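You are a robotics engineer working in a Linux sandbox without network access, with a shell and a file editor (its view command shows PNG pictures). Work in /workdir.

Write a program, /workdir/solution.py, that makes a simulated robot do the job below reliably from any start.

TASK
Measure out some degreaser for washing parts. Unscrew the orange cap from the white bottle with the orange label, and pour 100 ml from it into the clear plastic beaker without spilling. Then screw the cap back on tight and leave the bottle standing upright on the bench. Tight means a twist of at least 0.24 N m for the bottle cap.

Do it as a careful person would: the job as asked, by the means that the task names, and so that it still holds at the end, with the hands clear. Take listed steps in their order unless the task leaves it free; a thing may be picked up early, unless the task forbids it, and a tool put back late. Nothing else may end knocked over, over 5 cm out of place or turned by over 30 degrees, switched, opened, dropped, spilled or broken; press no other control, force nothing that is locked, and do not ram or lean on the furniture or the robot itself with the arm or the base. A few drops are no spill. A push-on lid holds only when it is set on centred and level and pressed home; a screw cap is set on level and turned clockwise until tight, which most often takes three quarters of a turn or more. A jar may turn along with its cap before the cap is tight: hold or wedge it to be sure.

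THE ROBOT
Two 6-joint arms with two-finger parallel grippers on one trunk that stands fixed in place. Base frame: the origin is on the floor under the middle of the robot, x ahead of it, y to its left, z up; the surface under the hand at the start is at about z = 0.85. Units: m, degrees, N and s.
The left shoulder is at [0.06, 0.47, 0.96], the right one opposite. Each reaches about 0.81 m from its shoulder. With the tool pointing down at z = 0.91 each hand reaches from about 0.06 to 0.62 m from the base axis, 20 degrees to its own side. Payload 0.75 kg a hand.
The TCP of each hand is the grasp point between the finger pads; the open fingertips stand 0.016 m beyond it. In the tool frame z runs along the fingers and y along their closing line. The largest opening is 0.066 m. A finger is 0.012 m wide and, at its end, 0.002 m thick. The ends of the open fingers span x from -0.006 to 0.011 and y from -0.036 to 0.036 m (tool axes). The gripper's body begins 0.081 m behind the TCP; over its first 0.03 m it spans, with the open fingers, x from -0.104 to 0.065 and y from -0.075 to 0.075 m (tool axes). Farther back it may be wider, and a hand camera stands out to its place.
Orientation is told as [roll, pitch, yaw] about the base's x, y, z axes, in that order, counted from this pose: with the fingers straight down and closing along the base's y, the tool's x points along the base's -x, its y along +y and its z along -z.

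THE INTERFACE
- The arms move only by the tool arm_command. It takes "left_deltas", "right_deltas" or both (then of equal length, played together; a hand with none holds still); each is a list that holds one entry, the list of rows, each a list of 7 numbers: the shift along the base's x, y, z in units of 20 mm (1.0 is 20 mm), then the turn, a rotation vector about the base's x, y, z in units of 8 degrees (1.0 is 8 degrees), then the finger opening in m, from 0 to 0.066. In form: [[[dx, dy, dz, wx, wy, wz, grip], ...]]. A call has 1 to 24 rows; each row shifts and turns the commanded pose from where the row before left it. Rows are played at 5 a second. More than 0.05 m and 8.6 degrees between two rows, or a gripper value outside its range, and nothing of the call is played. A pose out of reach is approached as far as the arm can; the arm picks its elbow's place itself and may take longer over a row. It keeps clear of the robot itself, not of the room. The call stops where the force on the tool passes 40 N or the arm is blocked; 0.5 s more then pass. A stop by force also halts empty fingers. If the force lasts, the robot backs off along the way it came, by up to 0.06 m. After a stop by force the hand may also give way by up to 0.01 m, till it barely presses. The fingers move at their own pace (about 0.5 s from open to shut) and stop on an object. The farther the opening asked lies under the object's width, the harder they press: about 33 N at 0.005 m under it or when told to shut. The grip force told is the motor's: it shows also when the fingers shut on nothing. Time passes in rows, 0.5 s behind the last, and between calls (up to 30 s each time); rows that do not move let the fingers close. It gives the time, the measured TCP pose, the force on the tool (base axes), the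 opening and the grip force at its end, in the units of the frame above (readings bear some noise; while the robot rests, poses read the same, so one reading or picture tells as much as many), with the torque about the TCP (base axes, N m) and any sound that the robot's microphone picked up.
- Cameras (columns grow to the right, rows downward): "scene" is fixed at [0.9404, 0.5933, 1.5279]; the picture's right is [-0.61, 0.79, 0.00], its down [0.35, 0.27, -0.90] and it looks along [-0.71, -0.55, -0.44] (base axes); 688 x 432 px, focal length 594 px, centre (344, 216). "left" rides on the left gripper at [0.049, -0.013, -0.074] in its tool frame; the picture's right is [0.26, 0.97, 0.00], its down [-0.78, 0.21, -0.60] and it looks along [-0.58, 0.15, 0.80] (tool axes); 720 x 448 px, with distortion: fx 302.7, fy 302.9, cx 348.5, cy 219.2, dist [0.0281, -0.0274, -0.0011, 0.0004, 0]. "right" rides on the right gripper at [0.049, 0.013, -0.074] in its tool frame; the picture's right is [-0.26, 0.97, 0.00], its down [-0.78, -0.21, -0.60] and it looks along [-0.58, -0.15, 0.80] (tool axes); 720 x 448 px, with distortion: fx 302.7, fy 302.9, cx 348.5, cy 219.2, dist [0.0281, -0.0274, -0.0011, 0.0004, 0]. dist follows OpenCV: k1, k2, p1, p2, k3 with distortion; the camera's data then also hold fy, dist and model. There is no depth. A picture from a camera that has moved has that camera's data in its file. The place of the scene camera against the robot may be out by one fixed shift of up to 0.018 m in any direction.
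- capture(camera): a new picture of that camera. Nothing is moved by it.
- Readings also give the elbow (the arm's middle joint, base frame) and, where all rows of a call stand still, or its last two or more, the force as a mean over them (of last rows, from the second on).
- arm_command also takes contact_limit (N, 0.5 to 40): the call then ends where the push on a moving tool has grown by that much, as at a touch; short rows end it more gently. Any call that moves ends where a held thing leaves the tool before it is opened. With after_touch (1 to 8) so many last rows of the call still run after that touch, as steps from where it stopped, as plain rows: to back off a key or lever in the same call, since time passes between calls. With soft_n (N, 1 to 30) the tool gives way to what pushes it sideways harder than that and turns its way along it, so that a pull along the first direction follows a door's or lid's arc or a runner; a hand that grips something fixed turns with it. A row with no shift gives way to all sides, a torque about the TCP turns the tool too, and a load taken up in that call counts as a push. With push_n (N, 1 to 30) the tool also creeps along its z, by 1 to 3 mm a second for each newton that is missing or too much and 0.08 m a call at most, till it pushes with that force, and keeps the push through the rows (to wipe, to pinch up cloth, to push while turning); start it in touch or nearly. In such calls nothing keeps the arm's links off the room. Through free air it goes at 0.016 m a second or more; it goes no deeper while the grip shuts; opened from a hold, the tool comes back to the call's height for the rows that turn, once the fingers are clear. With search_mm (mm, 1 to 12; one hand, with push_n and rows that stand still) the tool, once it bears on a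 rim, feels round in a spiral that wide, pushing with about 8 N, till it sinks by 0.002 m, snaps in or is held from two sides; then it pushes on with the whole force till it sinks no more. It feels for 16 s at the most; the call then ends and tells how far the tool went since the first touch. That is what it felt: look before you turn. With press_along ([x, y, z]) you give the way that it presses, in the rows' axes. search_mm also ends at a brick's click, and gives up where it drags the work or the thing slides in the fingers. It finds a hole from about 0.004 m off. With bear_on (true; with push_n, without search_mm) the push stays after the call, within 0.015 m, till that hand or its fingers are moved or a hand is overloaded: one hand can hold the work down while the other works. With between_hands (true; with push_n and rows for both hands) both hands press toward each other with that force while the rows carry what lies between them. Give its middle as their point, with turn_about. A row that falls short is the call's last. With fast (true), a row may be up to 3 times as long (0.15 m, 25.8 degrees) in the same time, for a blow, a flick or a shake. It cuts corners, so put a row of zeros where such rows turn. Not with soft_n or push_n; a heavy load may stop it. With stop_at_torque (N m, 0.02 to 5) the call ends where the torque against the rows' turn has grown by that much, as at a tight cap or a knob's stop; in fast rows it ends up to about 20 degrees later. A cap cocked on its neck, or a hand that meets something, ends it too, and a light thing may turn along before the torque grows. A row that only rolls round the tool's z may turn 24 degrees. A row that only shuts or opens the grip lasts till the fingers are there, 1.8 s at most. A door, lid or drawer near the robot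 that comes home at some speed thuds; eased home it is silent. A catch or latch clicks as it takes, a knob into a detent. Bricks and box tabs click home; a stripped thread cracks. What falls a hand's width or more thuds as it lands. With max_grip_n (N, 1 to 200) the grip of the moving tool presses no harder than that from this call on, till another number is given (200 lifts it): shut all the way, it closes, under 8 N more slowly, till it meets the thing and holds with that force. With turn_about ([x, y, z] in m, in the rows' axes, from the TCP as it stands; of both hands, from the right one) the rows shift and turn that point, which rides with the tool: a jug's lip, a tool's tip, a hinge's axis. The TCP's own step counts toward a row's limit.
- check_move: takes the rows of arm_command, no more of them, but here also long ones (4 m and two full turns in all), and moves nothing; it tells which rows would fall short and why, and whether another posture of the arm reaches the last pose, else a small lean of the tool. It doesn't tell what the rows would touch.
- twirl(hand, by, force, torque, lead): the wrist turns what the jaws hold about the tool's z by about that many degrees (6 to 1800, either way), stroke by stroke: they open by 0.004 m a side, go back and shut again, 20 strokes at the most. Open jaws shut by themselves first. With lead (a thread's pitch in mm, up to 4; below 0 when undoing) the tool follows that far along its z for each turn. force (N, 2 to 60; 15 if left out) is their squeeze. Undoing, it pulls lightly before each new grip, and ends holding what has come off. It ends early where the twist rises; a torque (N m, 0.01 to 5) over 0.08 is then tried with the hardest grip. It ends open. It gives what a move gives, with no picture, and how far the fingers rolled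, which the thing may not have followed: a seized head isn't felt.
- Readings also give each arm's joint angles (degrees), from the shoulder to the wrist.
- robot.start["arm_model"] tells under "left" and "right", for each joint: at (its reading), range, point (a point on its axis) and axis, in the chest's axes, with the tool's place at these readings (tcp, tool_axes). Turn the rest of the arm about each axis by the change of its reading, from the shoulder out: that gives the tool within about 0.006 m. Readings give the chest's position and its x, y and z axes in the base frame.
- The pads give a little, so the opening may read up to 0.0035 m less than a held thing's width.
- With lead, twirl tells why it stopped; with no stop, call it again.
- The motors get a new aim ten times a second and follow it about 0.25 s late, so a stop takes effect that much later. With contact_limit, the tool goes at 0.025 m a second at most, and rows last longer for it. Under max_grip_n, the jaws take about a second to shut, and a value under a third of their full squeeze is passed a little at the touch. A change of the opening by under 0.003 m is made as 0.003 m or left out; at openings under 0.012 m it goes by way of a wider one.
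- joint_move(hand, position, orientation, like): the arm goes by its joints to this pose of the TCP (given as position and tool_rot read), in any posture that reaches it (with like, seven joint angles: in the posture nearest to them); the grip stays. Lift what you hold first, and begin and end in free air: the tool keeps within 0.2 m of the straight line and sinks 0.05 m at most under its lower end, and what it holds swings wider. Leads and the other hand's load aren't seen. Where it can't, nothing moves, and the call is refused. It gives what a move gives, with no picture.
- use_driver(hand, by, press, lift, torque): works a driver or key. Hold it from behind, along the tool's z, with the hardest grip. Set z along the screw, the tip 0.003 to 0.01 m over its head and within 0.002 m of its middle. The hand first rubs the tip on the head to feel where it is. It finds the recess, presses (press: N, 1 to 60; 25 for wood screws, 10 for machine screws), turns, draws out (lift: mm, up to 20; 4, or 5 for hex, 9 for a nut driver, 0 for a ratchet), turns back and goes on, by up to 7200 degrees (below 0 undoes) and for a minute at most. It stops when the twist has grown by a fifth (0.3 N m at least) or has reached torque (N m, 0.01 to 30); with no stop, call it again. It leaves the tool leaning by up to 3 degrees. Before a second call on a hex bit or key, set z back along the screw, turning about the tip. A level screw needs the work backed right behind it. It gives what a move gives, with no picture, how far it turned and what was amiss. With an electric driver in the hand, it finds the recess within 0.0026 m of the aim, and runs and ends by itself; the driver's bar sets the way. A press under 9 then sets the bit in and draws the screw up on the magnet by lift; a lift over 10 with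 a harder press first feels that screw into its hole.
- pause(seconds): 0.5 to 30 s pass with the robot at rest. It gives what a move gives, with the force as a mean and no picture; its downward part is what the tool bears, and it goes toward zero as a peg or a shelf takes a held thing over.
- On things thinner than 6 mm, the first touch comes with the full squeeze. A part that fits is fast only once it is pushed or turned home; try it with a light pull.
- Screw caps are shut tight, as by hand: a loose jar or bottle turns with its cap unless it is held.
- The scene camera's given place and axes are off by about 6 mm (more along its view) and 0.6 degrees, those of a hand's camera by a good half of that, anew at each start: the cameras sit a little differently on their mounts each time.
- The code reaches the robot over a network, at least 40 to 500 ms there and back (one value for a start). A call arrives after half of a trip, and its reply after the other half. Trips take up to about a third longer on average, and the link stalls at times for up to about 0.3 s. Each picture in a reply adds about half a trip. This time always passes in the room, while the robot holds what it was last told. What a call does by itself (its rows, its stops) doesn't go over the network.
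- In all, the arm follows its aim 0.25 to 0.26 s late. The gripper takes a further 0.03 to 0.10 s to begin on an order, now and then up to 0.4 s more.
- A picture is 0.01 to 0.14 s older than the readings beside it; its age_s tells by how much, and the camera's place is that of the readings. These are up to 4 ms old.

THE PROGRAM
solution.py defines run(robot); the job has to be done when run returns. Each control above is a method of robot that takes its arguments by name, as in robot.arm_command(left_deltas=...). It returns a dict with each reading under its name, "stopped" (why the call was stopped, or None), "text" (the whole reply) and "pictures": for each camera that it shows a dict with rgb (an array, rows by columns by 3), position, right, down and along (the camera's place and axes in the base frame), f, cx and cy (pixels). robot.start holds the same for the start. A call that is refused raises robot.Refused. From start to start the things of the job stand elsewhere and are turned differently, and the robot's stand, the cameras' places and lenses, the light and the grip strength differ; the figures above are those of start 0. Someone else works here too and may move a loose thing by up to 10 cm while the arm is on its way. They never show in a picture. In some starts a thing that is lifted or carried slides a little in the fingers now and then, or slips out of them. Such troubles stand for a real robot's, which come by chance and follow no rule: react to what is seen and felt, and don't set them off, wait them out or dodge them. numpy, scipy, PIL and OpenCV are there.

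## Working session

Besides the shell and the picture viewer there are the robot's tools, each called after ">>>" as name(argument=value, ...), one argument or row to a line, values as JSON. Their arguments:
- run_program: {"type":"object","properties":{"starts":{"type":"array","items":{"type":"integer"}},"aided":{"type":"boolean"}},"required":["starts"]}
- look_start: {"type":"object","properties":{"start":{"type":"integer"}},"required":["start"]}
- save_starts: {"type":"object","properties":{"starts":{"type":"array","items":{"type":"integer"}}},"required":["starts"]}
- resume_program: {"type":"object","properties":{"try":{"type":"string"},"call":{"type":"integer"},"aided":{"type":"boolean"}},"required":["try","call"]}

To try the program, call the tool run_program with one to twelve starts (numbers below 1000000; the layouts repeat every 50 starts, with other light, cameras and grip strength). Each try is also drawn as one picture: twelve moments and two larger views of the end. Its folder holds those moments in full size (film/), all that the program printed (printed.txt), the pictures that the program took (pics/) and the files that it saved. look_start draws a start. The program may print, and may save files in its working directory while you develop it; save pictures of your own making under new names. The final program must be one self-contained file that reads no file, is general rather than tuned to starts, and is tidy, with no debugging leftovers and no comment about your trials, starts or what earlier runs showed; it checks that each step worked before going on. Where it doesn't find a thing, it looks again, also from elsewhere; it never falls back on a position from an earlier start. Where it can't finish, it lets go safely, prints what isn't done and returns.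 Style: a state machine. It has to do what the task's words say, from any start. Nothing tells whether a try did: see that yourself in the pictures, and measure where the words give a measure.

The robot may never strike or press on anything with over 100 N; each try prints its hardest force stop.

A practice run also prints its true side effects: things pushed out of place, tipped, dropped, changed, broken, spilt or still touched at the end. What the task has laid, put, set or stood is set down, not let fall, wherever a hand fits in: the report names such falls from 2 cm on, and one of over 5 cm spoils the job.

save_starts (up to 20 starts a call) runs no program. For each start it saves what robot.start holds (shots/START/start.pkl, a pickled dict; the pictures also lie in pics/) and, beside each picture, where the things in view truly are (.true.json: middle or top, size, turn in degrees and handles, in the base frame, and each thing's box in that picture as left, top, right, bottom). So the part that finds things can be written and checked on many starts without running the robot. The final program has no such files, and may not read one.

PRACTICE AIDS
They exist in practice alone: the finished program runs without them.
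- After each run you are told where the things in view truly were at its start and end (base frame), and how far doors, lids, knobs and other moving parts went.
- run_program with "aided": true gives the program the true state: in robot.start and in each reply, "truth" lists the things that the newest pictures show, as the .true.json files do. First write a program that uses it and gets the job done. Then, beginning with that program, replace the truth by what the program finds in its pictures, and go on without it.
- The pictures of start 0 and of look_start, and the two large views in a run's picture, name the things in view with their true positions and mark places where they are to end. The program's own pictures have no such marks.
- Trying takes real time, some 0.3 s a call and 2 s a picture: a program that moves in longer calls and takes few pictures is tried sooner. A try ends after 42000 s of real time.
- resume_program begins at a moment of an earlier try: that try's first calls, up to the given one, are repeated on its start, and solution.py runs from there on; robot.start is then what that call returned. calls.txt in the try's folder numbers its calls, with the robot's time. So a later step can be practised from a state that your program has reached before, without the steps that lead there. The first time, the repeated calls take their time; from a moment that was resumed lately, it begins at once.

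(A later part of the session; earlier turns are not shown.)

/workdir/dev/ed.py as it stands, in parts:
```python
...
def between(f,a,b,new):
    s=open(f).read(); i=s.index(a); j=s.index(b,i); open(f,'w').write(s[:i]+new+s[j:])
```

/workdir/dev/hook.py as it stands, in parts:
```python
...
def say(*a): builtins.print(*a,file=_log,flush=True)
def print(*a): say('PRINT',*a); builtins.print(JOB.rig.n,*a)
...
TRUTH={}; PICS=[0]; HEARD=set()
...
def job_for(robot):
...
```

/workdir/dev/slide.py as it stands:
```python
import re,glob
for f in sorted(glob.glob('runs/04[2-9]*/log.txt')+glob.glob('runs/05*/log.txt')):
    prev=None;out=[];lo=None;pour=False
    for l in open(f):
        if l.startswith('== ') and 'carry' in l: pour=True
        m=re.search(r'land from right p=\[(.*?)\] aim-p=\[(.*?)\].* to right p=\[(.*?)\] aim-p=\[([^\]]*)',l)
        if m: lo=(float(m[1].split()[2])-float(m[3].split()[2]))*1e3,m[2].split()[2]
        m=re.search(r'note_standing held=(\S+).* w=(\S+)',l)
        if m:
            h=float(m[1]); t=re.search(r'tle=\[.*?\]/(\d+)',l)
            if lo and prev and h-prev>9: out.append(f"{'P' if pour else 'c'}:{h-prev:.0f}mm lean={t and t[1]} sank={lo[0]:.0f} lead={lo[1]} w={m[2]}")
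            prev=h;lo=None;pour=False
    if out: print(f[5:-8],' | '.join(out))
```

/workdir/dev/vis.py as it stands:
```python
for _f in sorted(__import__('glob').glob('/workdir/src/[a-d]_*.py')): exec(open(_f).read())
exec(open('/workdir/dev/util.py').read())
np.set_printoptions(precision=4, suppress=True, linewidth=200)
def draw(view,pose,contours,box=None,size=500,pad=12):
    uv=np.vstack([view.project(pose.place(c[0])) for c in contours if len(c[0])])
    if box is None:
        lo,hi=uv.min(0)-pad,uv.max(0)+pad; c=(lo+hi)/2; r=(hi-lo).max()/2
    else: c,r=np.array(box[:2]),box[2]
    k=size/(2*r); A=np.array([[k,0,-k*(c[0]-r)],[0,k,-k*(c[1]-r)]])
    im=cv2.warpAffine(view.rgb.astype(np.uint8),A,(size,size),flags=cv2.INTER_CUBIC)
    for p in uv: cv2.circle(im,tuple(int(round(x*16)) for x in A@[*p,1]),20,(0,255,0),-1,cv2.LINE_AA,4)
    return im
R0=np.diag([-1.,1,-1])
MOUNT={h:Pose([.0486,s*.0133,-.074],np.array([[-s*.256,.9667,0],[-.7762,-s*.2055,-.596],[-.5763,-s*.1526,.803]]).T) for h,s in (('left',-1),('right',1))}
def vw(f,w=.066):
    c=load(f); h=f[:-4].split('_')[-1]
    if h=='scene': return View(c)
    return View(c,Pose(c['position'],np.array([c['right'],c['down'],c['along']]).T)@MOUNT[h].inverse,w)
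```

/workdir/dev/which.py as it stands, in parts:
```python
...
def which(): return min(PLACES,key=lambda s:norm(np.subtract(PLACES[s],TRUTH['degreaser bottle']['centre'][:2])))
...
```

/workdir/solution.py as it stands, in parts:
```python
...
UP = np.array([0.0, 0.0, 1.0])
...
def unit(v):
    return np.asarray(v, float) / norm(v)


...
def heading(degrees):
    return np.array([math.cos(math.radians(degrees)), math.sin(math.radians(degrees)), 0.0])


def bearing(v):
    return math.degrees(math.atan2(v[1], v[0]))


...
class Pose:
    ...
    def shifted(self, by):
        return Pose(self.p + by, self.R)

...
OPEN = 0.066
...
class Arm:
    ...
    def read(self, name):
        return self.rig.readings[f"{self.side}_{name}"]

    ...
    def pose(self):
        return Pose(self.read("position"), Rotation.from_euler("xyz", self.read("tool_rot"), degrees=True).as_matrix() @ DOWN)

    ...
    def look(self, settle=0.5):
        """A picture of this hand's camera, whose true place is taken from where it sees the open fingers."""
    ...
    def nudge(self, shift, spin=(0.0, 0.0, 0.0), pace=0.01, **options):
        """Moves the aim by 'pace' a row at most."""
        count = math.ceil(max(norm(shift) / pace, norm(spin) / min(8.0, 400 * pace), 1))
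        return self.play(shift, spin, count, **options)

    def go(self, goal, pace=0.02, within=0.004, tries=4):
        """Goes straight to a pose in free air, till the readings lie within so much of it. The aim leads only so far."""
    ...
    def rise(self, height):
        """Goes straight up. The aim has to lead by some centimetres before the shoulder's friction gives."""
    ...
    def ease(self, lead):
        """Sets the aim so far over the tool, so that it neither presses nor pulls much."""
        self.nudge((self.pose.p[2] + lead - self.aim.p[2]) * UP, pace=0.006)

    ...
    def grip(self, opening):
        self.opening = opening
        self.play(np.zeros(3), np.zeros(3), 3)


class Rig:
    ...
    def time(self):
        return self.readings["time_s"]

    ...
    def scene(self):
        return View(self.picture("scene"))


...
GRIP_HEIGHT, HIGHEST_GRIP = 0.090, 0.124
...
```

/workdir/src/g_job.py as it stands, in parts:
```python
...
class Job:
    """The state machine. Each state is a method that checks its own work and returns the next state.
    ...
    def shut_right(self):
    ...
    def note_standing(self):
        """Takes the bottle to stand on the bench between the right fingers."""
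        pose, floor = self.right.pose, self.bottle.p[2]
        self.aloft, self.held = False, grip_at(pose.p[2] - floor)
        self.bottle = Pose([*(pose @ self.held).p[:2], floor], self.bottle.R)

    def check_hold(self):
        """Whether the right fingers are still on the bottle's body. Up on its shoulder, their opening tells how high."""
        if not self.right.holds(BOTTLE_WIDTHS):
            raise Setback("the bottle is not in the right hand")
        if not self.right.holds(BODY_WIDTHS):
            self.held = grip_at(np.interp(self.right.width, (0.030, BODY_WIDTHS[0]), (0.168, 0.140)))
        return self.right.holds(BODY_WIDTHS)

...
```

```bash
cd /workdir && cat src/f_plan.py; cat dev/hook.py; cat dev/e15.py
```

```text
# ---------------------------------------------------------------- planning

GRIP_HEIGHT, HIGHEST_GRIP = 0.090, 0.124
LEAST_GAP, SAFE_GAP, FREE_FRONT = 0.048, 0.09, 0.18  # from the bench's front edge
LEFT_REACH, LIFTING_REACH, LIFTING_ELBOW = 0.455, 0.70, 74
STREAM_THROW, HAND_GAP = 0.012, 0.026
# (tilt, height of the mouth over the rim): as low as bottle and hand allow, since a long stream scatters.
SPOUT = ((0, 0.216), (20, 0.21), (40, 0.175), (58, 0.122), (66, 0.082), (70, 0.062), (75, 0.05), (82, 0.039), (90, 0.032), (100, 0.028))
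GAZE_RAY = (-0.18, 0.32, 1.0)
CAMERA = np.array([0.0486, -0.0129, -0.0741])
PARK = Pose([0.42, 0.43, 1.16], pointing(0, 80, -90))


def block(xs, ys, zs):
    return np.stack(np.meshgrid(*(np.linspace(a, b, math.ceil((b - a) / 0.02) + 1) for a, b in (xs, ys, zs))), -1).reshape(-1, 3)


HAND_SHAPE = np.vstack([finger(1, OPEN), finger(-1, OPEN), finger(1, OPEN) * [1, 0.8, 0.75], finger(-1, OPEN) * [1, 0.8, 0.75],
                        block((-0.036, 0.036), (-0.075, 0.075), (-0.111, -0.07)),
                        block((-0.104, 0.065), (-0.035, 0.035), (-0.111, -0.07)),
                        block((-0.04, 0.04), (-0.045, 0.045), (-0.25, -0.111))])


def gap_to(beaker_at, points):
    """The least distance from some points to the beaker."""
    beside = np.linalg.norm(points[:, :2] - beaker_at[:2], axis=1) - RIM_RADIUS
    return float(np.hypot(np.maximum(beside, 0), np.maximum(points[:, 2] - BENCH - RIM, 0)).min())


def side_grip(place, azimuth, height=GRIP_HEIGHT, back=0.0):
    """The right tool's pose at a bottle that stands at 'place'. Far back it dips, as its camera looks upward."""
    return Pose([place[0], place[1], BENCH + height] - back * heading(azimuth), pointing(azimuth, 15 * (back > 0.1)))


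def berth(place, beaker_at):
    """(cost, azimuth) of the best way for the right hand to hold a bottle at 'place'; None if there is none."""
    straight = bearing(place - SHOULDER["right"])
    options = []
    for azimuth in straight + np.arange(-60, 41, 4):
        poses = [side_grip(place, azimuth, *at) for at in ((GRIP_HEIGHT, 0), (0.175, 0), (0.175, 0.08))]
        gap = gap_to(beaker_at, poses[0].place(HAND_SHAPE))
        ease = min(room("right", pose) for pose in poses)
        if gap > 0.005 and ease > 4 and poses[2].at(-HAND)[0] > 0.10:
            tightness = np.interp(gap, (0.005, 0.018, 0.04), (7.0, 1.8, 0.0))
            options.append((abs(azimuth - straight + 8) / 40 + tightness + max(14 - ease, 0) / 8, azimuth))
    return min(options, default=None)


def strain(tool):
    """How hard it is for the right arm to lift the bottle at some pose; over 1 it may stall."""
    angles = joints_for("right", tool)
    elbow = 0 if angles is None else angles[3]
    return max((norm((tool.p - SHOULDER["right"])[:2]) - LIFTING_REACH) / 0.027, (LIFTING_ELBOW - elbow) / 10, 0)


def stand_for(bottle_at, beaker_at, edge, to_left):
    """(place, azimuth) where both hands can work on the bottle, clear of the beaker and of the bench's edge.

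    Places are as the right arm reads them; 'to_left' takes them to the left arm's.
    """
    grid = [(x, y) for x in edge + np.arange(LEAST_GAP + 0.006, FREE_FRONT, 0.01) for y in np.arange(0.04, 0.27, 0.01)]
    options = []
    for x, y in [bottle_at[:2]] + grid:
        place = np.array([x, y, BENCH])
        stretch = norm((place + to_left - SHOULDER["left"])[:2]) - LEFT_REACH
        way = berth(place, beaker_at) if -0.07 < stretch < 0.035 and x > edge + LEAST_GAP else None
        if way and norm((place - beaker_at)[:2]) > 0.12:
            distance = norm((place - bottle_at)[:2])
            risks = np.maximum([stretch / 0.016, 1.3 * strain(side_grip(place, way[1])), (edge + SAFE_GAP - x) / 0.024], 0)
            options.append((way[0] + 5 * distance + (distance > 0) + risks @ risks, len(options), place, way[1]))
    if not options:
        raise Setback("no place is free where both hands reach the bottle")
    return min(options)[2:]


def before_cap(bottle, axes):
    """The left tool's pose from which its camera sees the cap between the open fingers."""
    return Pose(bottle.at(CAP_TOP) + axes @ [0.02, 0, -0.08], axes)


def cap_grip(start, goal):
    """The best axes of the left tool for carrying the bottle by its cap from one place to another."""
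    straight = bearing(start - SHOULDER["left"])

    def merit(axes):
        poses = [Pose(place + (CAP_TOP + rise) * UP, axes) for place in (start, (start + goal) / 2, goal) for rise in (0, 0.06)]
        poses.append(before_cap(Pose(start), axes))
        return min(min(room("left", pose) for pose in poses), 18) - angle(axes[:, 2], -UP) / 20

    return max((pointing(straight + off, pitch) for off in (0, 15, 30) for pitch in range(25, 86, 5)), key=merit)


def holding(bottle, azimuth, held):
    """The right tool's pose at a standing bottle, as high on it as it is held now."""
    return Pose(bottle.at(held.p[0]), swing(UP, bottle.axis) @ pointing(azimuth, 0))


def gazing(eye, point, ray, up):
    """The left tool's pose with its camera at 'eye', 'point' along 'ray' and upward toward 'up' (tool axes)."""
    def frame(ahead, above):
        side = unit(np.cross(ahead, above))
        return np.c_[unit(ahead), side, np.cross(unit(ahead), side)]

    axes = frame(np.subtract(point, eye), UP) @ frame(ray, up).T
    return Pose(eye - axes @ CAMERA, axes)


def tipped(rim, azimuth, tilt, held):
    """The right tool's pose with the bottle tilted to the left over the rim; farther up and back where the hand would come near it."""
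    mouth = rim + np.interp(tilt, *np.transpose(SPOUT)) * UP - STREAM_THROW * heading(azimuth + 90)
    axes = pointing(azimuth, 0, -tilt)
    tool = Pose(mouth - axes @ held.at(MOUTH), axes)
    lack = np.clip(HAND_GAP - gap_to(rim, tool.place(HAND_SHAPE) + (BENCH + RIM - rim[2]) * UP), 0, 0.018)
    return tool.shifted(lack * (0.8 * UP - 0.7 * heading(azimuth)))


def pour_way(rim, held, edge):
    """The best azimuth of the right hand for pouring. The bottle's foot swings low, so it keeps to the bench's free front."""
    straight = bearing(rim - SHOULDER["right"])

    def merit(azimuth):
        poses = [tipped(rim, azimuth, tilt, held) for tilt in (0, 50, 75, 100)]
        behind = max(0.14 - min(pose.at(-HAND)[0] for pose in poses), 0)
        beyond = max((poses[-1] @ held).p[0] - max(rim[0] - 0.03, edge + FREE_FRONT), 0)
        return min(min(room("right", pose) for pose in poses), 20) - abs(azimuth - straight + 25) / 6 - 200 * behind - 600 * beyond

    return max(straight + np.arange(-70, 11, 2), key=merit)


def lookout(point, nearest, elevation):
    """The left tool's pose for watching the beaker past the cap in its fingers."""
    straight, options = bearing(SHOULDER["left"] - point), []
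    for distance in np.arange(nearest, 0.52, 0.01):
        for azimuth in straight + np.arange(-30, 31, 10):
            sight = math.cos(math.radians(elevation)) * heading(azimuth) + math.sin(math.radians(elevation)) * UP
            pose = gazing(point + distance * sight, point, GAZE_RAY, (0, 1, 0))
            ease = min(room("left", pose), room("left", pose.shifted(0.04 * UP)), 20)
            options.append((150 * distance + abs(azimuth - straight) / 10 - ease + 200 * max(0.26 - pose.p[0], 0), len(options), pose))
    return min(options)[2]


# ======== dev hook
import pickle, time, builtins
_log=open('log.txt','w')
def say(*a): builtins.print(*a,file=_log,flush=True)
def print(*a): say('PRINT',*a); builtins.print(JOB.rig.n,*a)
np.set_printoptions(precision=4, suppress=True, linewidth=220)
TRUTH={}; PICS=[0]; HEARD=set()
_call=Rig.call
def call(self,name,**a):
    try: r=_call(self,name,**a)
    except Setback as e: say('  !! refused',e); raise
    self.n=getattr(self,'n',0)+1
    if name=='capture': PICS[0]+=1
    if 'truth' in r: TRUTH.update({t['name']:t for t in r['truth']})
    if r.get('stopped') or 'out of reach' in r['text']: say(f'  [{self.n}] !!',name,[l for l in r['text'].split('\n') if 'stop' in l or 'reach' in l])
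    for l in r['text'].split('\n'):
        if any(w in l for w in('sound','heard','microph')): say(f'  [{self.n}] ~~',l)
    return r
Rig.call=call
def tr():
    return ' '.join(f"{n[-3:]}={TRUTH[n]['centre']}/{TRUTH[n]['tilt']}/{TRUTH[n]['yaw']:.0f}" for n in ('degreaser bottle','bottle cap','wash beaker') if n in TRUTH)
def st(arm): return f"{arm.side} p={arm.pose.p} aim-p={np.round((arm.aim.p-arm.pose.p)*1000)} w={arm.width} q={arm.read('joint angles')}"
def log(job,*a): say(f"[{getattr(job.rig,'n',0)} t={job.rig.readings['time_s']}]",*a)
def lit(v):
    if isinstance(v,Pose): return f'Pose({v.p.tolist()},{v.R.tolist()})'
    if isinstance(v,np.ndarray): return f'np.array({np.round(v.astype(float),3).tolist() if v.size>100 else v.tolist()})'.replace('nan','np.nan')
    if isinstance(v,(np.floating,np.bool_,np.integer)): return repr(v.item())
    if isinstance(v,(list,tuple)): return '['+','.join(map(lit,v))+']'
    if isinstance(v,Counter): return f'Counter({dict(v)})'
    if isinstance(v,dict): return '{'+','.join(f'{k!r}:{lit(x)}' for k,x in v.items())+'}'
    return repr(v) if isinstance(v,(int,float,str,bool)) else 'None'
def save(job,tag):
    d={'job':{k:v for k,v in vars(job).items() if k not in('rig','left','right')},'n':job.rig.n,'tag':tag}
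    for a in(job.left,job.right): d[a.side]={k:v for k,v in vars(a).items() if k!='rig'}
    d['readings']={k:v for k,v in job.rig.readings.items() if k.startswith(('left_','right_','time_s'))}
    open(f'state_{job.rig.n}.txt','w').write(lit(d))
    say(f'== {job.rig.n} t={job.rig.readings["time_s"]} {tag}')
def wrap(name,after=None,state=False):
    f=getattr(Job,name)
    def g(self,*a,**k):
        if state: save(self,name)
        try: r=f(self,*a,**k)
        except Setback as e:
            if state: log(self,'SETBACK',e,st(self.left),st(self.right),tr())
            raise
        if after and after(self,r): log(self,name,after(self,r))
        return r
    g.__name__=name; setattr(Job,name,g)
RESUME=None
def job_for(robot):
    global JOB
    if RESUME: robot.start={**RESUME['readings'],**robot.start}
    j=JOB=Job(robot); j.rig.n=0
    if 'truth' in robot.start: TRUTH.update({t['name']:t for t in robot.start['truth']})
    if RESUME:
        vars(j).update(RESUME['job']); vars(j.left).update(RESUME['left']); vars(j.right).update(RESUME['right']); j.rig.n=RESUME['n']
        first=getattr(j,RESUME['tag']); real=j.survey
        def survey(): del j.survey; return first
        j.survey=survey
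    return j
for _n in 'survey approach fetch straddle grasp regrip bring centre unscrew carry take_aim follow_beaker pour resume top_up put_back offer seat retake tighten let_go take_stock give_up'.split(): wrap(_n,None,True)
wrap('survey',lambda j,r:f'{j.bottle.p} {j.beaker_at} {tr()}')
wrap('hover',lambda j,r:f'err={r*1000:.1f} cap={j.bottle.at(CAP_MIDDLE)} ax={j.bottle.axis[:2]} {tr()}')
wrap('look_round',lambda j,r:f'{j.beaker_at} to_room={j.to_room} bench={j.bench:.4f} edge={j.edge:.3f} gap={j.bottle.p[0]-j.edge:.3f} {tr()}')
wrap('note_standing',lambda j,r:f'held={j.held.p[0]*1000:.1f} b={j.bottle.p} {st(j.right)} {tr()}')
wrap('haul',lambda j,r:st(j.right))
wrap('sight_spout',lambda j,r:f'{r} sup={np.round(SUP[-1],2)} pic={PICS[0]}' if not r or j.tilt<60 else '')
wrap('sight_cap',lambda j,r:f'in tool {j.left.pose.inverse.place(r.at(CAP_TOP))*1000} {(j.left.pose.R.T@r.axis)[:2]} cam={j.left.camera_known:.2f} sup={np.round(SUP[-1],2)} {st(j.left)}')
wrap('take_cap',lambda j,r:f'{st(j.left)} gf={j.left.read("grip_force")} {tr()}')
wrap('sight_mouth',lambda j,r:f'cap {j.cap.at(CAP_TOP)*1000} {j.cap.axis[:2]} mouth in cap {(j.left.pose@j.cap).inverse.place(j.mouth.at(MOUTH))*1000} {((j.left.pose@j.cap).R.T@j.mouth.axis)[:2]} {tr()}')
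wrap('gauge',lambda j,r:f'tilt {j.tilt:.1f}/{angle((j.right.pose@j.held).axis,UP):.1f} V={r:.1f} sup={np.round(SUP[-1],2)} cap={np.round(j.cap.at(CAP_TOP)*1000,1)} edge={EDGE[-1]:.4f} off={np.round(1000*(j.right.pose.p-j.over_beaker(j.tilt).p))} rim={j.rim} w={j.right.width}')
wrap('lift',lambda j,r:st(j.right))
wrap('hook',lambda j,r:f'gap={j.cap_gap()*1000:.1f} {st(j.left)}')
wrap('pull_cap',lambda j,r:f'{r} {st(j.left)}')
wrap('tighten',lambda j,r:f'turned={j.turned:.0f} idle={j.idle:.2f} {np.round(TW[-20:],2)} w={j.left.width} {tr()}')
wrap('take_aim',lambda j,r:f'way={j.way:.0f} rim={j.rim} dry={np.round(np.nanmedian(j.dry,1)[::14],2) if np.ndim(j.dry) else 0} {tr()}')
RATIO=[0];EDGE=[0];TW=[]
SUP=[0]
_rf=refind
def refind(*a,**k):
    r=_rf(*a,**k); SUP.append(r[1]); return r
_vo=volume_of
def volume_of(tint):
    v=_vo(tint); t=tint[:,np.isfinite(tint).all(0)]
    EDGE.append((-gaussian_filter1d(np.median(t,1),4,order=1,mode="nearest")*(LEVELS>POOL_FLOOR+.003)).max())
    np.save(f'tint_{JOB.rig.n}.npy',tint.astype(np.float16)); return v
_roll=Arm.roll
def roll(self,d,*a,**k):
    r=_roll(self,d,*a,**k)
    if self.side=='left' and d==1.5: TW.append(self.twist)
    return r
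Arm.roll=roll
_land=Arm.land
def land(self):
    a=st(self); _land(self); say('   land from',a[:60],'to',st(self)[:60])
Arm.land=land
def run(robot): job_for(robot).run()
def par(h):
    t=-h.p@h.axis; return f'h={t*1000:.1f} at={np.round(h.at(t)*1000,1)} lean={np.degrees(h.axis[2]):.1f} side={np.degrees(h.axis[1]):.1f}'
_fh=find_hold
def find_hold(v,capped):
    r=_fh(v,capped); log(JOB,'find_hold',r and (par(r),np.round([support(v,v.tool@r,[c]) for c in held_bottle(v,v.tool@r,capped)],2)),'was',par(JOB.held),'w',JOB.right.width,JOB.girth); return r

_gl=Arm.settle
def settle(self,goal,w):
    a=self.aim.p[2]-self.pose.p[2]; n=JOB.rig.n; h=self.pose.p[2]-goal.p[2]; _gl(self,goal,w)
    say(f'   glide from h={h*1e3:.1f} lead={a*1e3:.1f} n={JOB.rig.n-n} -> {np.round((self.pose.p-goal.p)*1e3,1)}')
Arm.settle=settle
def run(robot):
    j=job_for(robot)
    def unscrew():
        for k in range(5):
            j.left.roll(j.left.wrist-(165 if k%2 else -165))
            try: s=j.close_in(); say('CLOSED',k,j.rig.time)
            except Setback as e: say('FAILED',k,e)
            if k%2: j.left.go(j.in_line(j.mouth,CAP_TOP+.07),.015,.004); j.left.go(j.in_line(j.mouth,CAP_TOP+.04),.015,.004)
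        j.rig.scene(); log(j,'END',st(j.right),tr())
        return None
    j.unscrew=unscrew
    j.run()
```

```bash
cd /workdir && cat src/b_view.py; cat dev/t35.py; cat dev/ed.py
```

```text
# ---------------------------------------------------------------- pictures

def blur(image, sigma):
    return cv2.GaussianBlur(image, (0, 0), sigma)


def sample(image, uv):
    """Values of an image at pixel places of any shape; places outside take the edge's."""
    flat = np.nan_to_num(uv.reshape(-1, 2)).astype(np.float32)
    rows = -(-len(flat) // 1024)
    grid = np.resize(flat, (rows, 1024, 2))
    values = cv2.remap(image, grid, None, cv2.INTER_LINEAR, borderMode=cv2.BORDER_REPLICATE)
    return values.reshape(-1, *image.shape[2:])[:len(flat)].reshape(uv.shape[:-1] + image.shape[2:])


class View:
    """A picture with its camera. Pixels where 'hidden' is set tell nothing."""

    def __init__(self, picture, tool=None, width=0.0):
        self.rgb = picture["rgb"][..., :3].astype(np.float32)
        self.eye = np.array(picture["position"], float)
        self.axes = np.array([picture[k] for k in ("right", "down", "along")], float)
        self.focal = np.array([picture["f"], picture.get("fy", picture["f"])], float)
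        self.centre = np.array([picture["cx"], picture["cy"]], float) - 0.5
        self.dist = np.array(picture.get("dist", np.zeros(5)), float)
        self.hidden = np.zeros(self.rgb.shape[:2], np.float32)
        self.tool, self.on_hand = tool, tool is not None
        self.doubt = 0.06 if self.on_hand else 0.01
        if self.on_hand:
            for side in (1, -1):
                self.hide(tool.place(finger(side, width)), 7)

    def pinhole(self, points):
        c = (np.asarray(points) - self.eye) @ self.axes.T
        return c[..., :2] / np.maximum(c[..., 2:], 1e-3)

    def project(self, points):
        xy = self.pinhole(points)
        x, y = np.moveaxis(xy / np.maximum(np.linalg.norm(xy, axis=-1, keepdims=True) / 4, 1), -1, 0)
        k1, k2, p1, p2, k3 = self.dist
        r = np.minimum(x * x + y * y, 2.2)
        gain = 1 + r * (k1 + r * (k2 + r * k3))
        bent = np.stack([x * gain + 2 * p1 * x * y + p2 * (r + 2 * x * x),
                         y * gain + p1 * (r + 2 * y * y) + 2 * p2 * x * y], -1)
        return bent * self.focal + self.centre

    def rays(self, uv):
        flat = (np.reshape(uv, (-1, 1, 2)) - self.centre) / self.focal
        xy = cv2.undistortPoints(flat, np.eye(3), self.dist)[:, 0]
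        rays = np.c_[xy, np.ones(len(xy))] @ self.axes
        return rays / np.linalg.norm(rays, axis=1, keepdims=True)

    def shows(self, uv, margin=2):
        rows, columns = self.hidden.shape
        inside = ((uv >= margin) & (uv <= np.array([columns, rows]) - 1 - margin)).all(-1)
        return inside & (sample(self.hidden, uv) < 0.5)

    def hide(self, points, margin=3):
        """Marks the convex outline of these points as hidden."""
        hull = cv2.convexHull(np.round(self.project(points)).astype(np.int32))
        cv2.fillConvexPoly(self.hidden, hull, 1.0)
        cv2.polylines(self.hidden, [hull], True, 1.0, 2 * margin)

    @cached_property
    def smooth(self):
        return blur(self.rgb, 0.7)

    @cached_property
    def redness(self):
        """High on the cap, ring and label; nil or less on the bench, on white and on black."""
        red, green, blue = np.moveaxis(self.smooth, 2, 0)
        return red - green - 0.9 * np.maximum(green - blue, 0)

    @cached_property
    def orange(self):
        return self.redness / (self.smooth[..., 0] + 50)

    @cached_property
    def bright(self):
        return self.smooth.max(2)

    @cached_property
    def pale(self):
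        """The log of the weakest colour: high on white things, low on the bench."""
        return np.log(self.smooth.min(2) + 20)

    @cached_property
    def tones(self):
        return np.dstack([np.log(self.smooth + 30), 2.5 * self.orange])


# ---------------------------------------------------------------- fitting outlines
# A contour is (points in the thing's frame, their outward normals in the picture, cue).
# A cue tells how much the picture looks like that contour along the normals.

def across(image, uv, normal, steps, width=1):
    tangent = normal[:, ::-1] * [1, -1]
    line = uv[:, None] + steps[None, :, None] * normal[:, None]
    return np.mean([sample(image, line + k * tangent[:, None]) for k in range(-width, width + 1)], 0)


def orange_edge(view, uv, normal, steps):
    light = sample(view.smooth, uv - 2 * normal)[:, :1] + 50
    return (across(view.redness, uv, normal, steps - 1.2) - across(view.redness, uv, normal, steps + 1.2)) / (0.1 * light)


def any_edge(view, uv, normal, steps):
    step = across(view.tones, uv, normal, steps - 1.2, 3) - across(view.tones, uv, normal, steps + 1.2, 3)
    return np.linalg.norm(step, axis=-1) / 0.25


def white_inside(view, uv, normal, steps):
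    return any_edge(view, uv, normal, steps) * (across(view.orange, uv, normal, steps - 4) < 0.06)


def dark_inside(view, uv, normal, steps):
    return (across(view.bright, uv, normal, steps + 1, 2) - across(view.bright, uv, normal, steps - 1, 2)) / 40


def dim_inside(view, uv, normal, steps):
    red = view.tones[..., 0].copy()
    return (across(red, uv, normal, steps + 1.2, 4) - across(red, uv, normal, steps - 1.2, 4)) / 0.13


def white_line(view, uv, normal, steps):
    sides = np.maximum(across(view.pale, uv, normal, steps - 3, 2), across(view.pale, uv, normal, steps + 3, 2))
    return (across(view.pale, uv, normal, steps, 2) - sides) / 0.3


@cache
def surface(profile):
    heights, radii = np.array(profile).T
    levels = np.union1d(heights, np.arange(heights[0], heights[-1], 0.012))
    return np.vstack([circle(level, np.interp(level, heights, radii), 72) for level in levels])


def silhouette(view, pose, profile):
    """The corners of a convex part's outline, in order, in the thing's frame."""
    local = surface(profile)
    xy = view.pinhole(pose.place(local))
    near = np.linalg.norm(xy, axis=1) < 2
    if near.sum() < 3:
        return local[:3]
    return local[near][cv2.convexHull((xy[near] * 1000).astype(np.float32), returnPoints=False)[:, 0]]


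def outline(view, pose, profile, cue, count=64, behind=()):
    """The outline of a convex part, less what falls within the parts that 'behind' lists."""
    corners = silhouette(view, pose, profile)
    corners = np.vstack([corners, corners[0]])
    run = np.r_[0, np.cumsum(np.linalg.norm(np.diff(view.project(pose.place(corners)), axis=0), axis=1))] + 1e-9
    places = np.linspace(0, run[-1], count, endpoint=False)

    def along(where):
        return np.column_stack([np.interp(where % run[-1], run, corners[:, k]) for k in range(3)])

    points = along(places)
    tangent = view.project(pose.place(along(places + 1.5))) - view.project(pose.place(along(places - 1.5)))
    return trimmed(view, pose, (points, normals(view.project(pose.place(points)), tangent), cue), behind)


def hoop(view, pose, height, radius, cue, count=64, behind=()):
    """A circle round the thing's axis."""
    points = circle(height, radius, count)
    uv = view.project(pose.place(points))
    return trimmed(view, pose, (points, normals(uv, np.roll(uv, 1, 0) - np.roll(uv, -1, 0)), cue), behind)


def normals(uv, tangent, inside=None):
    normal = tangent[:, ::-1] * [1, -1] / np.maximum(np.linalg.norm(tangent, axis=1, keepdims=True), 1e-9)
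    return normal * np.sign(((uv - (uv.mean(0) if inside is None else inside)) * normal).sum())


def trimmed(view, pose, contour, profiles):
    points, normal, cue = contour
    uv = view.project(pose.place(points))
    keep = view.shows(uv)
    for profile in profiles:
        hull = view.project(pose.place(silhouette(view, pose, profile))).astype(np.float32)
        keep &= np.array([cv2.pointPolygonTest(hull, (float(u), float(v)), True) < -1.5 for u, v in uv])
    return points[keep], normal[keep], cue


def trace(view, pose, contours, reach):
    """For each contour point: where its cue peaks within reach pixels, and how surely."""
    steps = np.arange(-reach, reach + 0.01, 0.5)
    rows = []
    for points, normal, cue in contours:
        if len(points):
            uv = view.project(pose.place(points))
            response = cue(view, uv, normal, steps)
            best = np.clip((response * (1 - 0.3 * (steps / reach) ** 2)).argmax(1), 1, len(steps) - 2)
            before, peak, after = (response[np.arange(len(uv)), best + k] for k in (-1, 0, 1))
            offset = steps[best] + 0.5 * np.clip((after - before) / np.maximum(4 * peak - 2 * before - 2 * after, 1e-6), -1, 1)
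            rows.append(np.c_[points, normal, uv + offset[:, None] * normal, offset, np.clip(peak, 0, 1)])
    rows = np.vstack(rows) if rows else np.zeros((0, 9))
    return rows[:, :3], rows[:, 3:5], rows[:, 5:7], rows[:, 7], rows[:, 8]


def support(view, pose, contours):
    """The share of the contours that the picture bears out."""
    *_, offset, sure = trace(view, pose, contours, 3)
    return float(np.mean((abs(offset) < 1.5) * sure)) if len(sure) >= 12 else 0.0


def fit(view, pose, contours_of, pivot, reaches, slack=0.05, rise=0.05, lean=0.0, prior=None):
    """Moves a thing's pose till its contours lie on the picture's.

    slack, rise and lean tell how far the point at height 'pivot' may be off the prior's
    sideways and upward, and its axis off the prior's direction.
    """
    prior = pose if prior is None else prior
    for reach in reaches:
        points, normal, target, _, sure = trace(view, pose, contours_of(pose), reach)
        if len(points) < 8:
            break
        scale = max(0.6, reach / 4)

        def moved(x, start=pose):
            tilt = start.R @ [x[3], x[4], 0] if lean else np.zeros(3)
            return start.turned(turn(tilt), start.at(pivot)).shifted(x[:3] / 1000)

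        def misfit(x):
            trial = moved(x)
            miss = ((view.project(trial.place(points)) - target) * normal).sum(1) / scale
            drift = (trial.at(pivot) - prior.at(pivot)) / [slack, slack, rise]
            tilt = np.degrees(trial.axis - prior.axis) / lean if lean else x[3:]
            return np.r_[0.6 * sure * np.sign(miss) * np.sqrt(np.log1p(miss ** 2)), drift, tilt]

        pose = moved(least_squares(misfit, np.zeros(5), diff_step=None, max_nfev=12).x)
    return pose


def best_of(view, contours, trials, count=1):
    """The trial poses at which the picture bears the contours out best, give or take two pixels."""
    places, axes = np.array([t.p for t in trials]), np.array([t.R for t in trials])
    score = np.zeros(len(trials))
    for points, normal, cue in contours:
        if len(points):
            uv = view.project(np.einsum("nij,mj->nmi", axes, points) + places[:, None]).reshape(-1, 2)
            response = cue(view, uv, np.tile(normal, (len(trials), 1)), np.array([-1.5, 0, 1.5])).max(1)
            score += (np.clip(response, 0, 1) * view.shows(uv)).reshape(len(trials), -1).mean(1)
    return [trials[k] for k in np.argsort(-score)[:count]]


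def leaned(pose, pivot, most, step):
    """The pose, leaned every way about the point at height 'pivot'."""
    steps = np.arange(-most, most + 0.01, step)
    return [pose.turned(turn(pose.R @ [a, b, 0]), pose.at(pivot))
            for a in steps for b in steps if math.hypot(a, b) <= most + step / 2]


def slid(view, pose, pivot, most):
    """The pose, shifted every way across the line of sight, in steps of a few pixels."""
    sight = pose.at(pivot) - view.eye
    side = unit(np.cross(sight, view.axes[1]))
    down = unit(np.cross(sight, side))
    steps = np.arange(-most, most + 1e-6, max(2.5 * norm(sight) / view.focal[0], most / 20))
    return [pose.shifted(a * side + b * down) for a in steps for b in steps]
exec(open('dev/t34.py').read().split('def one')[0])
def par(h):
    t=-h.p@h.axis; return f'h={t*1000:.1f} at={np.round(h.at(t)*1000,1)} lean={np.degrees(np.arcsin(h.axis[2])):.1f} side={np.degrees(h.axis[1]):.1f}'
def one(run):
    m=re.search(r'\[(\d+) t=\S+ find_hold(.*)',open(run+'/log.txt').read()); n=int(m[1])
    p=pic_after(run,n-1,'right'); st=eval(open(glob.glob(run+'/state_*')[0]).read()); st=eval(open(sorted(glob.glob(run+'/state_*'),key=lambda s:int(s.split('_')[-1][:-4]))[-1]).read())
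    v=vw(p,.063); c=load(p); v=View({**c,'position':c['position']+v.tool.R@st['right']['camera_error']},v.tool,.063)
    t=time.time(); r=find_hold(v,False)
    return f"{run} {time.time()-t:.1f}s {r and (par(r),np.round([support(v,v.tool@r,[c]) for c in held_bottle(v,v.tool@r,False)],2))}\n      old {m[2][:110]}"
if __name__=='__main__':
    with Pool(4) as P:
        for r in P.map(one,sorted(glob.glob('runs/049_*'))): print(r)
def sub(f,pairs):
    s=open(f).read()
    for a,b in pairs:
        assert s.count(a)==1,(f,a,s.count(a))
        s=s.replace(a,b)
    open(f,'w').write(s)
def between(f,a,b,new):
    s=open(f).read(); i=s.index(a); j=s.index(b,i); open(f,'w').write(s[:i]+new+s[j:])
```

```bash
cd /workdir && grep -n -A40 "== .* regrip" runs/051_start2/log.txt | cut -c1-330 | head -70; grep -n "note_standing" runs/051_start2/log.txt | cut -c1-400; python dev/slide.py 2>/dev/null | tail -30
```

```text
20:== 43 t=66.5 regrip
21-PRINT the bottle has slid in the fingers
22-[50 t=79.5] note_standing held=87.6 b=[0.3659 0.1592 0.855 ] right p=[0.3616 0.1525 0.9426] aim-p=[-4.  5.  9.] w=0.0591 q=[67.3, 48.3, 0.0, 81.1, 15.1, -45.7, -11.6] tle=[0.366, 0.131, 0.944]/0/13 cap=[0.365, 0.131, 1.034]/0/13 ker=[0.473, -0.075, 0.895]/0/-170
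23-== 50 t=79.5 bring
24-[51 t=79.5] look_round [ 0.4577 -0.0691  0.9499] to_room=[ 0.0118 -0.0016  0.    ] bench=0.8609 edge=0.283 gap=0.083 tle=[0.366, 0.131, 0.944]/0/13 cap=[0.365, 0.131, 1.034]/0/13 ker=[0.473, -0.075, 0.895]/0/-170
25-== 51 t=79.5 centre
26-[54 t=85.8] sight_cap in tool [-17.3657 -24.3517  73.307 ] [-0.1497 -0.0036] cam=0.58 sup=[0.07 0.57] left p=[0.3635 0.173  1.1103] aim-p=[-0. -1.  6.] w=0.066 q=[44.2, 9.0, 0.0, 69.2, 0.3, 94.6, -0.4]
27-[58 t=95.2] sight_cap in tool [-1.1108 -2.3868 37.8541] [ 0.01   -0.0048] cam=0.61 sup=[1.   0.78] left p=[0.3663 0.1348 1.0794] aim-p=[-1.  0.  6.] w=0.066 q=[47.7, 21.7, 0.0, 56.3, -0.3, 103.7, -164.4]
28-[63 t=101.4] sight_cap in tool [ 0.2206 -0.0944 21.3253] [-0.0046 -0.0026] cam=0.61 sup=[1.   0.79] left p=[0.3671 0.1376 1.0629] aim-p=[-2.  3. 21.] w=0.066 q=[47.2, 21.3, 0.0, 60.1, 0.2, 101.0, -164.8]
29-   glide from h=20.3 lead=20.9 n=2 -> [ 0.   0.5 -0.2]
30-[67 t=107.5] sight_cap in tool [0.8435 0.9165 0.7687] [ 0.007  -0.0017] cam=0.61 sup=[0.98 0.78] left p=[0.3666 0.139  1.0422] aim-p=[-2.  2. 18.] w=0.066 q=[47.1, 19.9, 0.0, 66.2, 0.2, 95.7, -164.8]
31-CLOSED 0 107.5
32-[70 t=115.0] sight_cap in tool [ 1.6148 -0.4316  2.0495] [0.0099 0.0019] cam=0.67 sup=[0.98 0.8 ] left p=[0.3661 0.1394 1.043 ] aim-p=[-1.  2. 17.] w=0.066 q=[47.0, 19.6, 0.0, 66.6, 0.4, 95.4, 164.9]
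33-[75 t=121.4] sight_cap in tool [-0.8644 -0.2335  2.9747] [0.0236 0.    ] cam=0.69 sup=[0.97 0.78] left p=[0.3676 0.1374 1.0442] aim-p=[-1.  1. 16.] w=0.066 q=[47.0, 19.5, 0.0, 66.5, 0.5, 94.7, 164.9]
34-   glide from h=2.0 lead=16.2 n=4 -> [ 0.3 -0.2 -0.6]
35-[81 t=129.2] sight_cap in tool [-0.3861  0.1454  0.0425] [-0.0046 -0.0035] cam=0.69 sup=[0.99 0.78] left p=[0.3678 0.138  1.0416] aim-p=[-0. -2.  5.] w=0.066 q=[47.2, 20.6, 0.0, 65.3, -0.1, 96.3, 165.1]
36-CLOSED 1 129.2
37-[87 t=140.8] sight_cap in tool [-2.345  -0.3735 40.7084] [ 0.0036 -0.0023] cam=0.69 sup=[1.   0.77] left p=[0.3686 0.1372 1.0823] aim-p=[-2.  3. 18.] w=0.066 q=[47.0, 22.2, 0.0, 55.0, 0.3, 104.8, -164.9]
38-[90 t=144.8] sight_cap in tool [ 1.1084  0.5911 22.9571] [ 0.0027 -0.0013] cam=0.69 sup=[1.   0.78] left p=[0.3663 0.14   1.0645] aim-p=[-2.  2. 17.] w=0.066 q=[47.0, 20.5, 0.0, 61.1, 0.3, 100.4, -165.0]
39-   glide from h=22.0 lead=16.9 n=1 -> [-0.1  0.1 -0.7]
40-[93 t=149.6] sight_cap in tool [1.2718 0.1402 0.069 ] [ 0.0003 -0.0037] cam=0.69 sup=[0.94 0.79] left p=[0.3661 0.1397 1.0418] aim-p=[-2.  2. 18.] w=0.066 q=[47.0, 20.0, 0.0, 66.2, 0.3, 96.0, -165.0]
41-CLOSED 2 149.6
42-[96 t=157.0] sight_cap in tool [ 1.7971 -1.02    1.3961] [0.0018 0.0099] cam=0.69 sup=[1.   0.78] left p=[0.3655 0.1396 1.0426] aim-p=[-1.  2. 17.] w=0.066 q=[47.0, 19.9, 0.0, 66.3, 0.6, 95.9, 164.4]
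43-[99 t=161.1] sight_cap in tool [ 0.1755 -0.1932  1.6255] [0.0107 0.0041] cam=0.69 sup=[0.99 0.79] left p=[0.3671 0.1385 1.0429] aim-p=[-1.  2. 16.] w=0.066 q=[47.0, 19.8, 0.0, 66.3, 0.5, 95.4, 164.7]
44-CLOSED 3 161.1
45-[106 t=174.2] sight_cap in tool [-1.2482 -0.1188 40.6075] [ 0.0108 -0.0051] cam=0.69 sup=[1.   0.77] left p=[0.3683 0.1375 1.0823] aim-p=[-3.  2. 18.] w=0.066 q=[47.2, 22.0, 0.0, 55.3, -0.1, 104.6, -164.7]
46-[109 t=178.2] sight_cap in tool [-0.1521 -1.0439 22.5117] [-0.0037  0.0007] cam=0.69 sup=[1.   0.77] left p=[0.3671 0.1374 1.0642] aim-p=[-2.  3. 18.] w=0.066 q=[47.1, 21.4, 0.0, 59.7, 0.5, 101.4, -164.9]
47-   glide from h=21.5 lead=17.5 n=1 -> [-1.4  0.7 -0.5]
48-[112 t=183.1] sight_cap in tool [2.5759 0.0035 0.5579] [0.0052 0.0001] cam=0.69 sup=[0.95 0.8 ] left p=[0.3652 0.1398 1.0421] aim-p=[-1.  2. 18.] w=0.066 q=[47.1, 19.9, 0.0, 66.4, 0.4, 96.0, -165.0]
49-[115 t=187.4] sight_cap in tool [0.3839 0.48   0.7568] [0.0172 0.0044] cam=0.69 sup=[0.95 0.77] left p=[0.3674 0.1389 1.0421] aim-p=[-1.  2. 18.] w=0.066 q=[46.9, 19.7, 0.0, 66.5, 0.4, 95.2, -165.1]
50-CLOSED 4 187.4
51-[116 t=187.4] END right p=[0.3607 0.1541 0.9421] aim-p=[-3.  3.  9.] w=0.0591 q=[67.5, 48.6, 0.0, 80.7, 15.7, -45.8, -11.9] tle=[0.365, 0.132, 0.944]/0/13 cap=[0.365, 0.132, 1.034]/0/13 ker=[0.473, -0.075, 0.895]/0/-170
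52-PRINT Not done: the dose is not poured (about 0 ml are in the beaker); the cap is not screwed back on tight; the bottle was not seen standing free
13:[34 t=51.9] note_standing held=88.3 b=[0.399  0.0658 0.855 ] right p=[0.3978 0.0659 0.9433] aim-p=[-0.  1.  8.] w=0.0627 q=[69.2, 41.9, 0.0, 90.6, 49.9, -55.6, -34.9] tle=[0.408, 0.056, 0.944]/0/-26 cap=[0.408, 0.056, 1.033]/0/-26 ker=[0.473, -0.075, 0.895]/0/-170
19:[43 t=66.5] note_standing held=129.3 b=[0.369  0.1609 0.855 ] right p=[0.3625 0.152  0.9843] aim-p=[  5.  -3. -42.] w=0.0637 q=[67.2, 43.1, 0.0, 81.5, 16.9, -40.8, -14.2] tle=[0.377, 0.136, 0.947]/15/0 cap=[0.366, 0.157, 1.034]/15/0 ker=[0.473, -0.075, 0.895]/0/-170
22:[50 t=79.5] note_standing held=87.6 b=[0.3659 0.1592 0.855 ] right p=[0.3616 0.1525 0.9426] aim-p=[-4.  5.  9.] w=0.0591 q=[67.3, 48.3, 0.0, 81.1, 15.1, -45.7, -11.6] tle=[0.366, 0.131, 0.944]/0/13 cap=[0.365, 0.131, 1.034]/0/13 ker=[0.473, -0.075, 0.895]/0/-170
043_start12 P:14mm lean=None sank=31 lead=8. w=0.0609
043_start16 c:38mm lean=None sank=0 lead=-17. w=0.0636 | P:28mm lean=None sank=22 lead=11. w=0.061
043_start21 P:11mm lean=None sank=37 lead=15. w=0.0613
044_start28 P:11mm lean=11 sank=34 lead=12. w=0.06
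049_start27 P:13mm lean=5 sank=38 lead=12. w=0.0603
049_start28 c:18mm lean=3 sank=5 lead=19. w=0.0627
049_start54 c:19mm lean=0 sank=1 lead=18. w=0.0633
049_start55 c:15mm lean=5 sank=36 lead=15. w=0.0616
050_start2 c:19mm lean=3 sank=0 lead=22. w=0.062
050_start26 c:22mm lean=2 sank=0 lead=17. w=0.0623
050_start8 c:16mm lean=2 sank=1 lead=20. w=0.062
051_start2 c:41mm lean=15 sank=0 lead=-30. w=0.0637
051_start24 c:31mm lean=4 sank=1 lead=14. w=0.0637
051_start8 c:40mm lean=7 sank=0 lead=-23. w=0.0625
```

```bash
cd /workdir && cat dev/which.py | cut -c1-300; cat dev/t34.py | head -30; nproc; free -g | head -2; df -h /workdir | tail -1
```

```text
PLACES={0: [0.462, -0.044], 1: [0.439, 0.112], 2: [0.408, 0.056], 3: [0.497, 0.041], 4: [0.351, 0.096], 5: [0.38, 0.169], 6: [0.463, 0.0], 7: [0.476, 0.086], 8: [0.487, -0.032], 9: [0.425, 0.138], 10: [0.469, 0.051], 11: [0.469, 0.12], 12: [0.367, 0.067], 13: [0.549, 0.072], 14: [0.461, 0.126], 15: 
def which(): return min(PLACES,key=lambda s:norm(np.subtract(PLACES[s],TRUTH['degreaser bottle']['centre'][:2])))
def dump(j):
    R=j.right; rim=j.rim.copy(); straight=bearing(rim-SHOULDER['right'])
    def g(az,h,pitch=55): return Pose(rim+(h-RIM)*UP+.042*heading(az-90),pointing(az,pitch))
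    az=max(straight+np.arange(-60,61,5),key=lambda a:min(room('right',g(a,h,p)) for h,p in((.08,55),(.16,55),(.25,0))))
    def jm(p): j.rig.call('joint_move',hand='right',position=p.p.tolist(),orientation=told(p.R)); R.aim=p
    R.go(R.pose.shifted(.08*UP),.02,.02); jm(g(az,.20)); R.go(g(az,.125),.01,.004); R.look(); j.rig.scene()
    R.go(g(az,.074),.005,.003,3); R.grip(0); j.rig.scene(); log(j,'dump grip',st(R),tr())
    R.rise(.12); jm(g(az,.27,0)); d=175 if R.wrist>0 else -175
    R.roll(d,rate=8); j.rig.call('pause',seconds=2); R.grip(OPEN); j.rig.call('pause',seconds=20); j.rig.scene(); log(j,'dumped',st(R),tr())
exec(open('dev/vis.py').read())
import time,re
from multiprocessing import Pool
def pic_after(run,n,cam='left'):
    calls=[l.split() for l in open(f'{run}/calls.txt')]; caps=[int(c[0]) for c in calls if c[-1]=='capture']
    pics=[p for p in sorted(glob.glob(f'{run}/pics/*.png')) if '/000_' not in p]
    assert len(caps)==len(pics),(run,len(caps),len(pics))
    return next(p for c,p in zip(caps,pics) if c>n and p.endswith(cam+'.png'))
def one(f):
    st=eval(open(f).read())
    if st['tag']!='offer': return
    run=f.rsplit('/',1)[0]; j=st['job']
    try: p=pic_after(run,st['n'])
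    except Exception as e: return f'{f} {e}'
    v=vw(p,.032); c=load(p); v=View({**c,'position':c['position']+v.tool.R@st['left']['camera_error']},v.tool,.032)
    v.hide((v.tool@j['cap']).place(surface(CAP)),2)
    g=Pose(j['bottle'].p+j['to_left']); t=time.time(); s=track_open_bottle(v,g,.03); t=time.time()-t
    if s is None: return f'{f} NONE'
    return f"{f} t={t:.1f} sup={np.round([support(v,s,[c]) for c in open_bottle(v,s)],2)} off={np.round((s.at(MOUTH)-g.at(MOUTH))*1000)} lean={angle(s.axis,UP):.1f}"
if __name__=='__main__':
    with Pool(4) as P:
        for r in P.map(one,sorted(glob.glob('runs/04[34]_*/state_*.txt'))):
            if r: print(r)
2
               total        used        free      shared  buff/cache   available
Mem:               3           0           3           0           0           3
/dev/vda        252G  3.8G   78G   5% /
```

```bash
cd /workdir && cat > /tmp/p.py <<'EOF'
exec(open('dev/ed.py').read())
between('src/g_job.py','    def regrip(self):','    def shut_right(self):','''    def over_foot(self):
        """Moves the right hand along its fingers till it is over the foot of the bottle that stands between them."""
        right = self.right
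        for _ in range(3):
            held = find_hold(right.look(), not self.opened)
            if held is None or abs(held.p[2]) < 0.007:
                break
            right.nudge(held.p[2] * heading(bearing(right.pose.axis)), pace=0.004)

    def regrip(self):
        """The bottle has slid in the fingers and may lean. Now that it stands they right it, open and follow it down."""
        print("the bottle has slid in the fingers")
        right = self.right
        self.over_foot()
        goal = right.pose.shifted((self.bottle.p[2] + GRIP_HEIGHT + 0.003 - right.pose.p[2]) * UP)
        right.ease(0.008)
        right.grip(OPEN)
        right.go(goal, 0.005, 0.003, 3)
        self.over_foot()
        return self.shut_right()

''')
EOF
python /tmp/p.py
cat > dev/e16.py <<'EOF'
def rel(j):
    t=TRUTH; b=np.array(t['degreaser bottle']['centre']); c=np.array(t['bottle cap']['centre']); a=unit(c-b); f=heading(bearing(j.right.pose.axis))
    return f"true lean along={np.degrees(np.arcsin(a@f)):.1f} side={np.degrees(np.arcsin(a@np.cross(UP,f))):.1f} z={b[2]} centre along={(b-j.right.pose.p)@f*1000:.0f} h={(j.right.pose.p[2]-.85)*1000:.0f} w={j.right.width}"
_fh2=find_hold
def find_hold(v,capped):
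    t=time.process_time(); r=_fh2(v,capped); t=time.process_time()-t; JOB.rig.scene(); say('    ',f'{t:.1f}s foot={r and r.p[2]*1000}',rel(JOB)); return r
def run(robot):
    j=job_for(robot); R=j.right; s=which()
    def bring():
        j.rig.scene(); say('BASE',rel(j))
        drags={2:[(.03,-.045),(.02,.035)],8:[(.035,-.03),(.03,.05)],24:[(.02,-.06),(.035,.02)],26:[(.038,-.055),(.01,.03)],1:[(.01,-.035),(.03,.04)],4:[(.03,.03),(.015,-.05)]}[s]
        for up,d in drags:
            try:
                R.grip(OPEN); R.rise(up); R.grip(0.0); R.ease(-.015)
                R.nudge(d*heading(bearing(R.pose.axis)),pace=.006)
                j.check_hold(); j.note_standing(); j.rig.scene(); say('DRAGGED',up,d,rel(j))
                Job.regrip(j); j.rig.scene(); say('AFTER',rel(j))
            except Setback as e: say('FAILED',e); j.rig.scene(); say(rel(j)); break
        return None
    j.bring=bring
    j.run()
EOF
dev/mk.sh dev/hook.py dev/which.py dev/e16.py && python -c "import ast;ast.parse(open('solution.py').read())"
```

```text
(no output)
```

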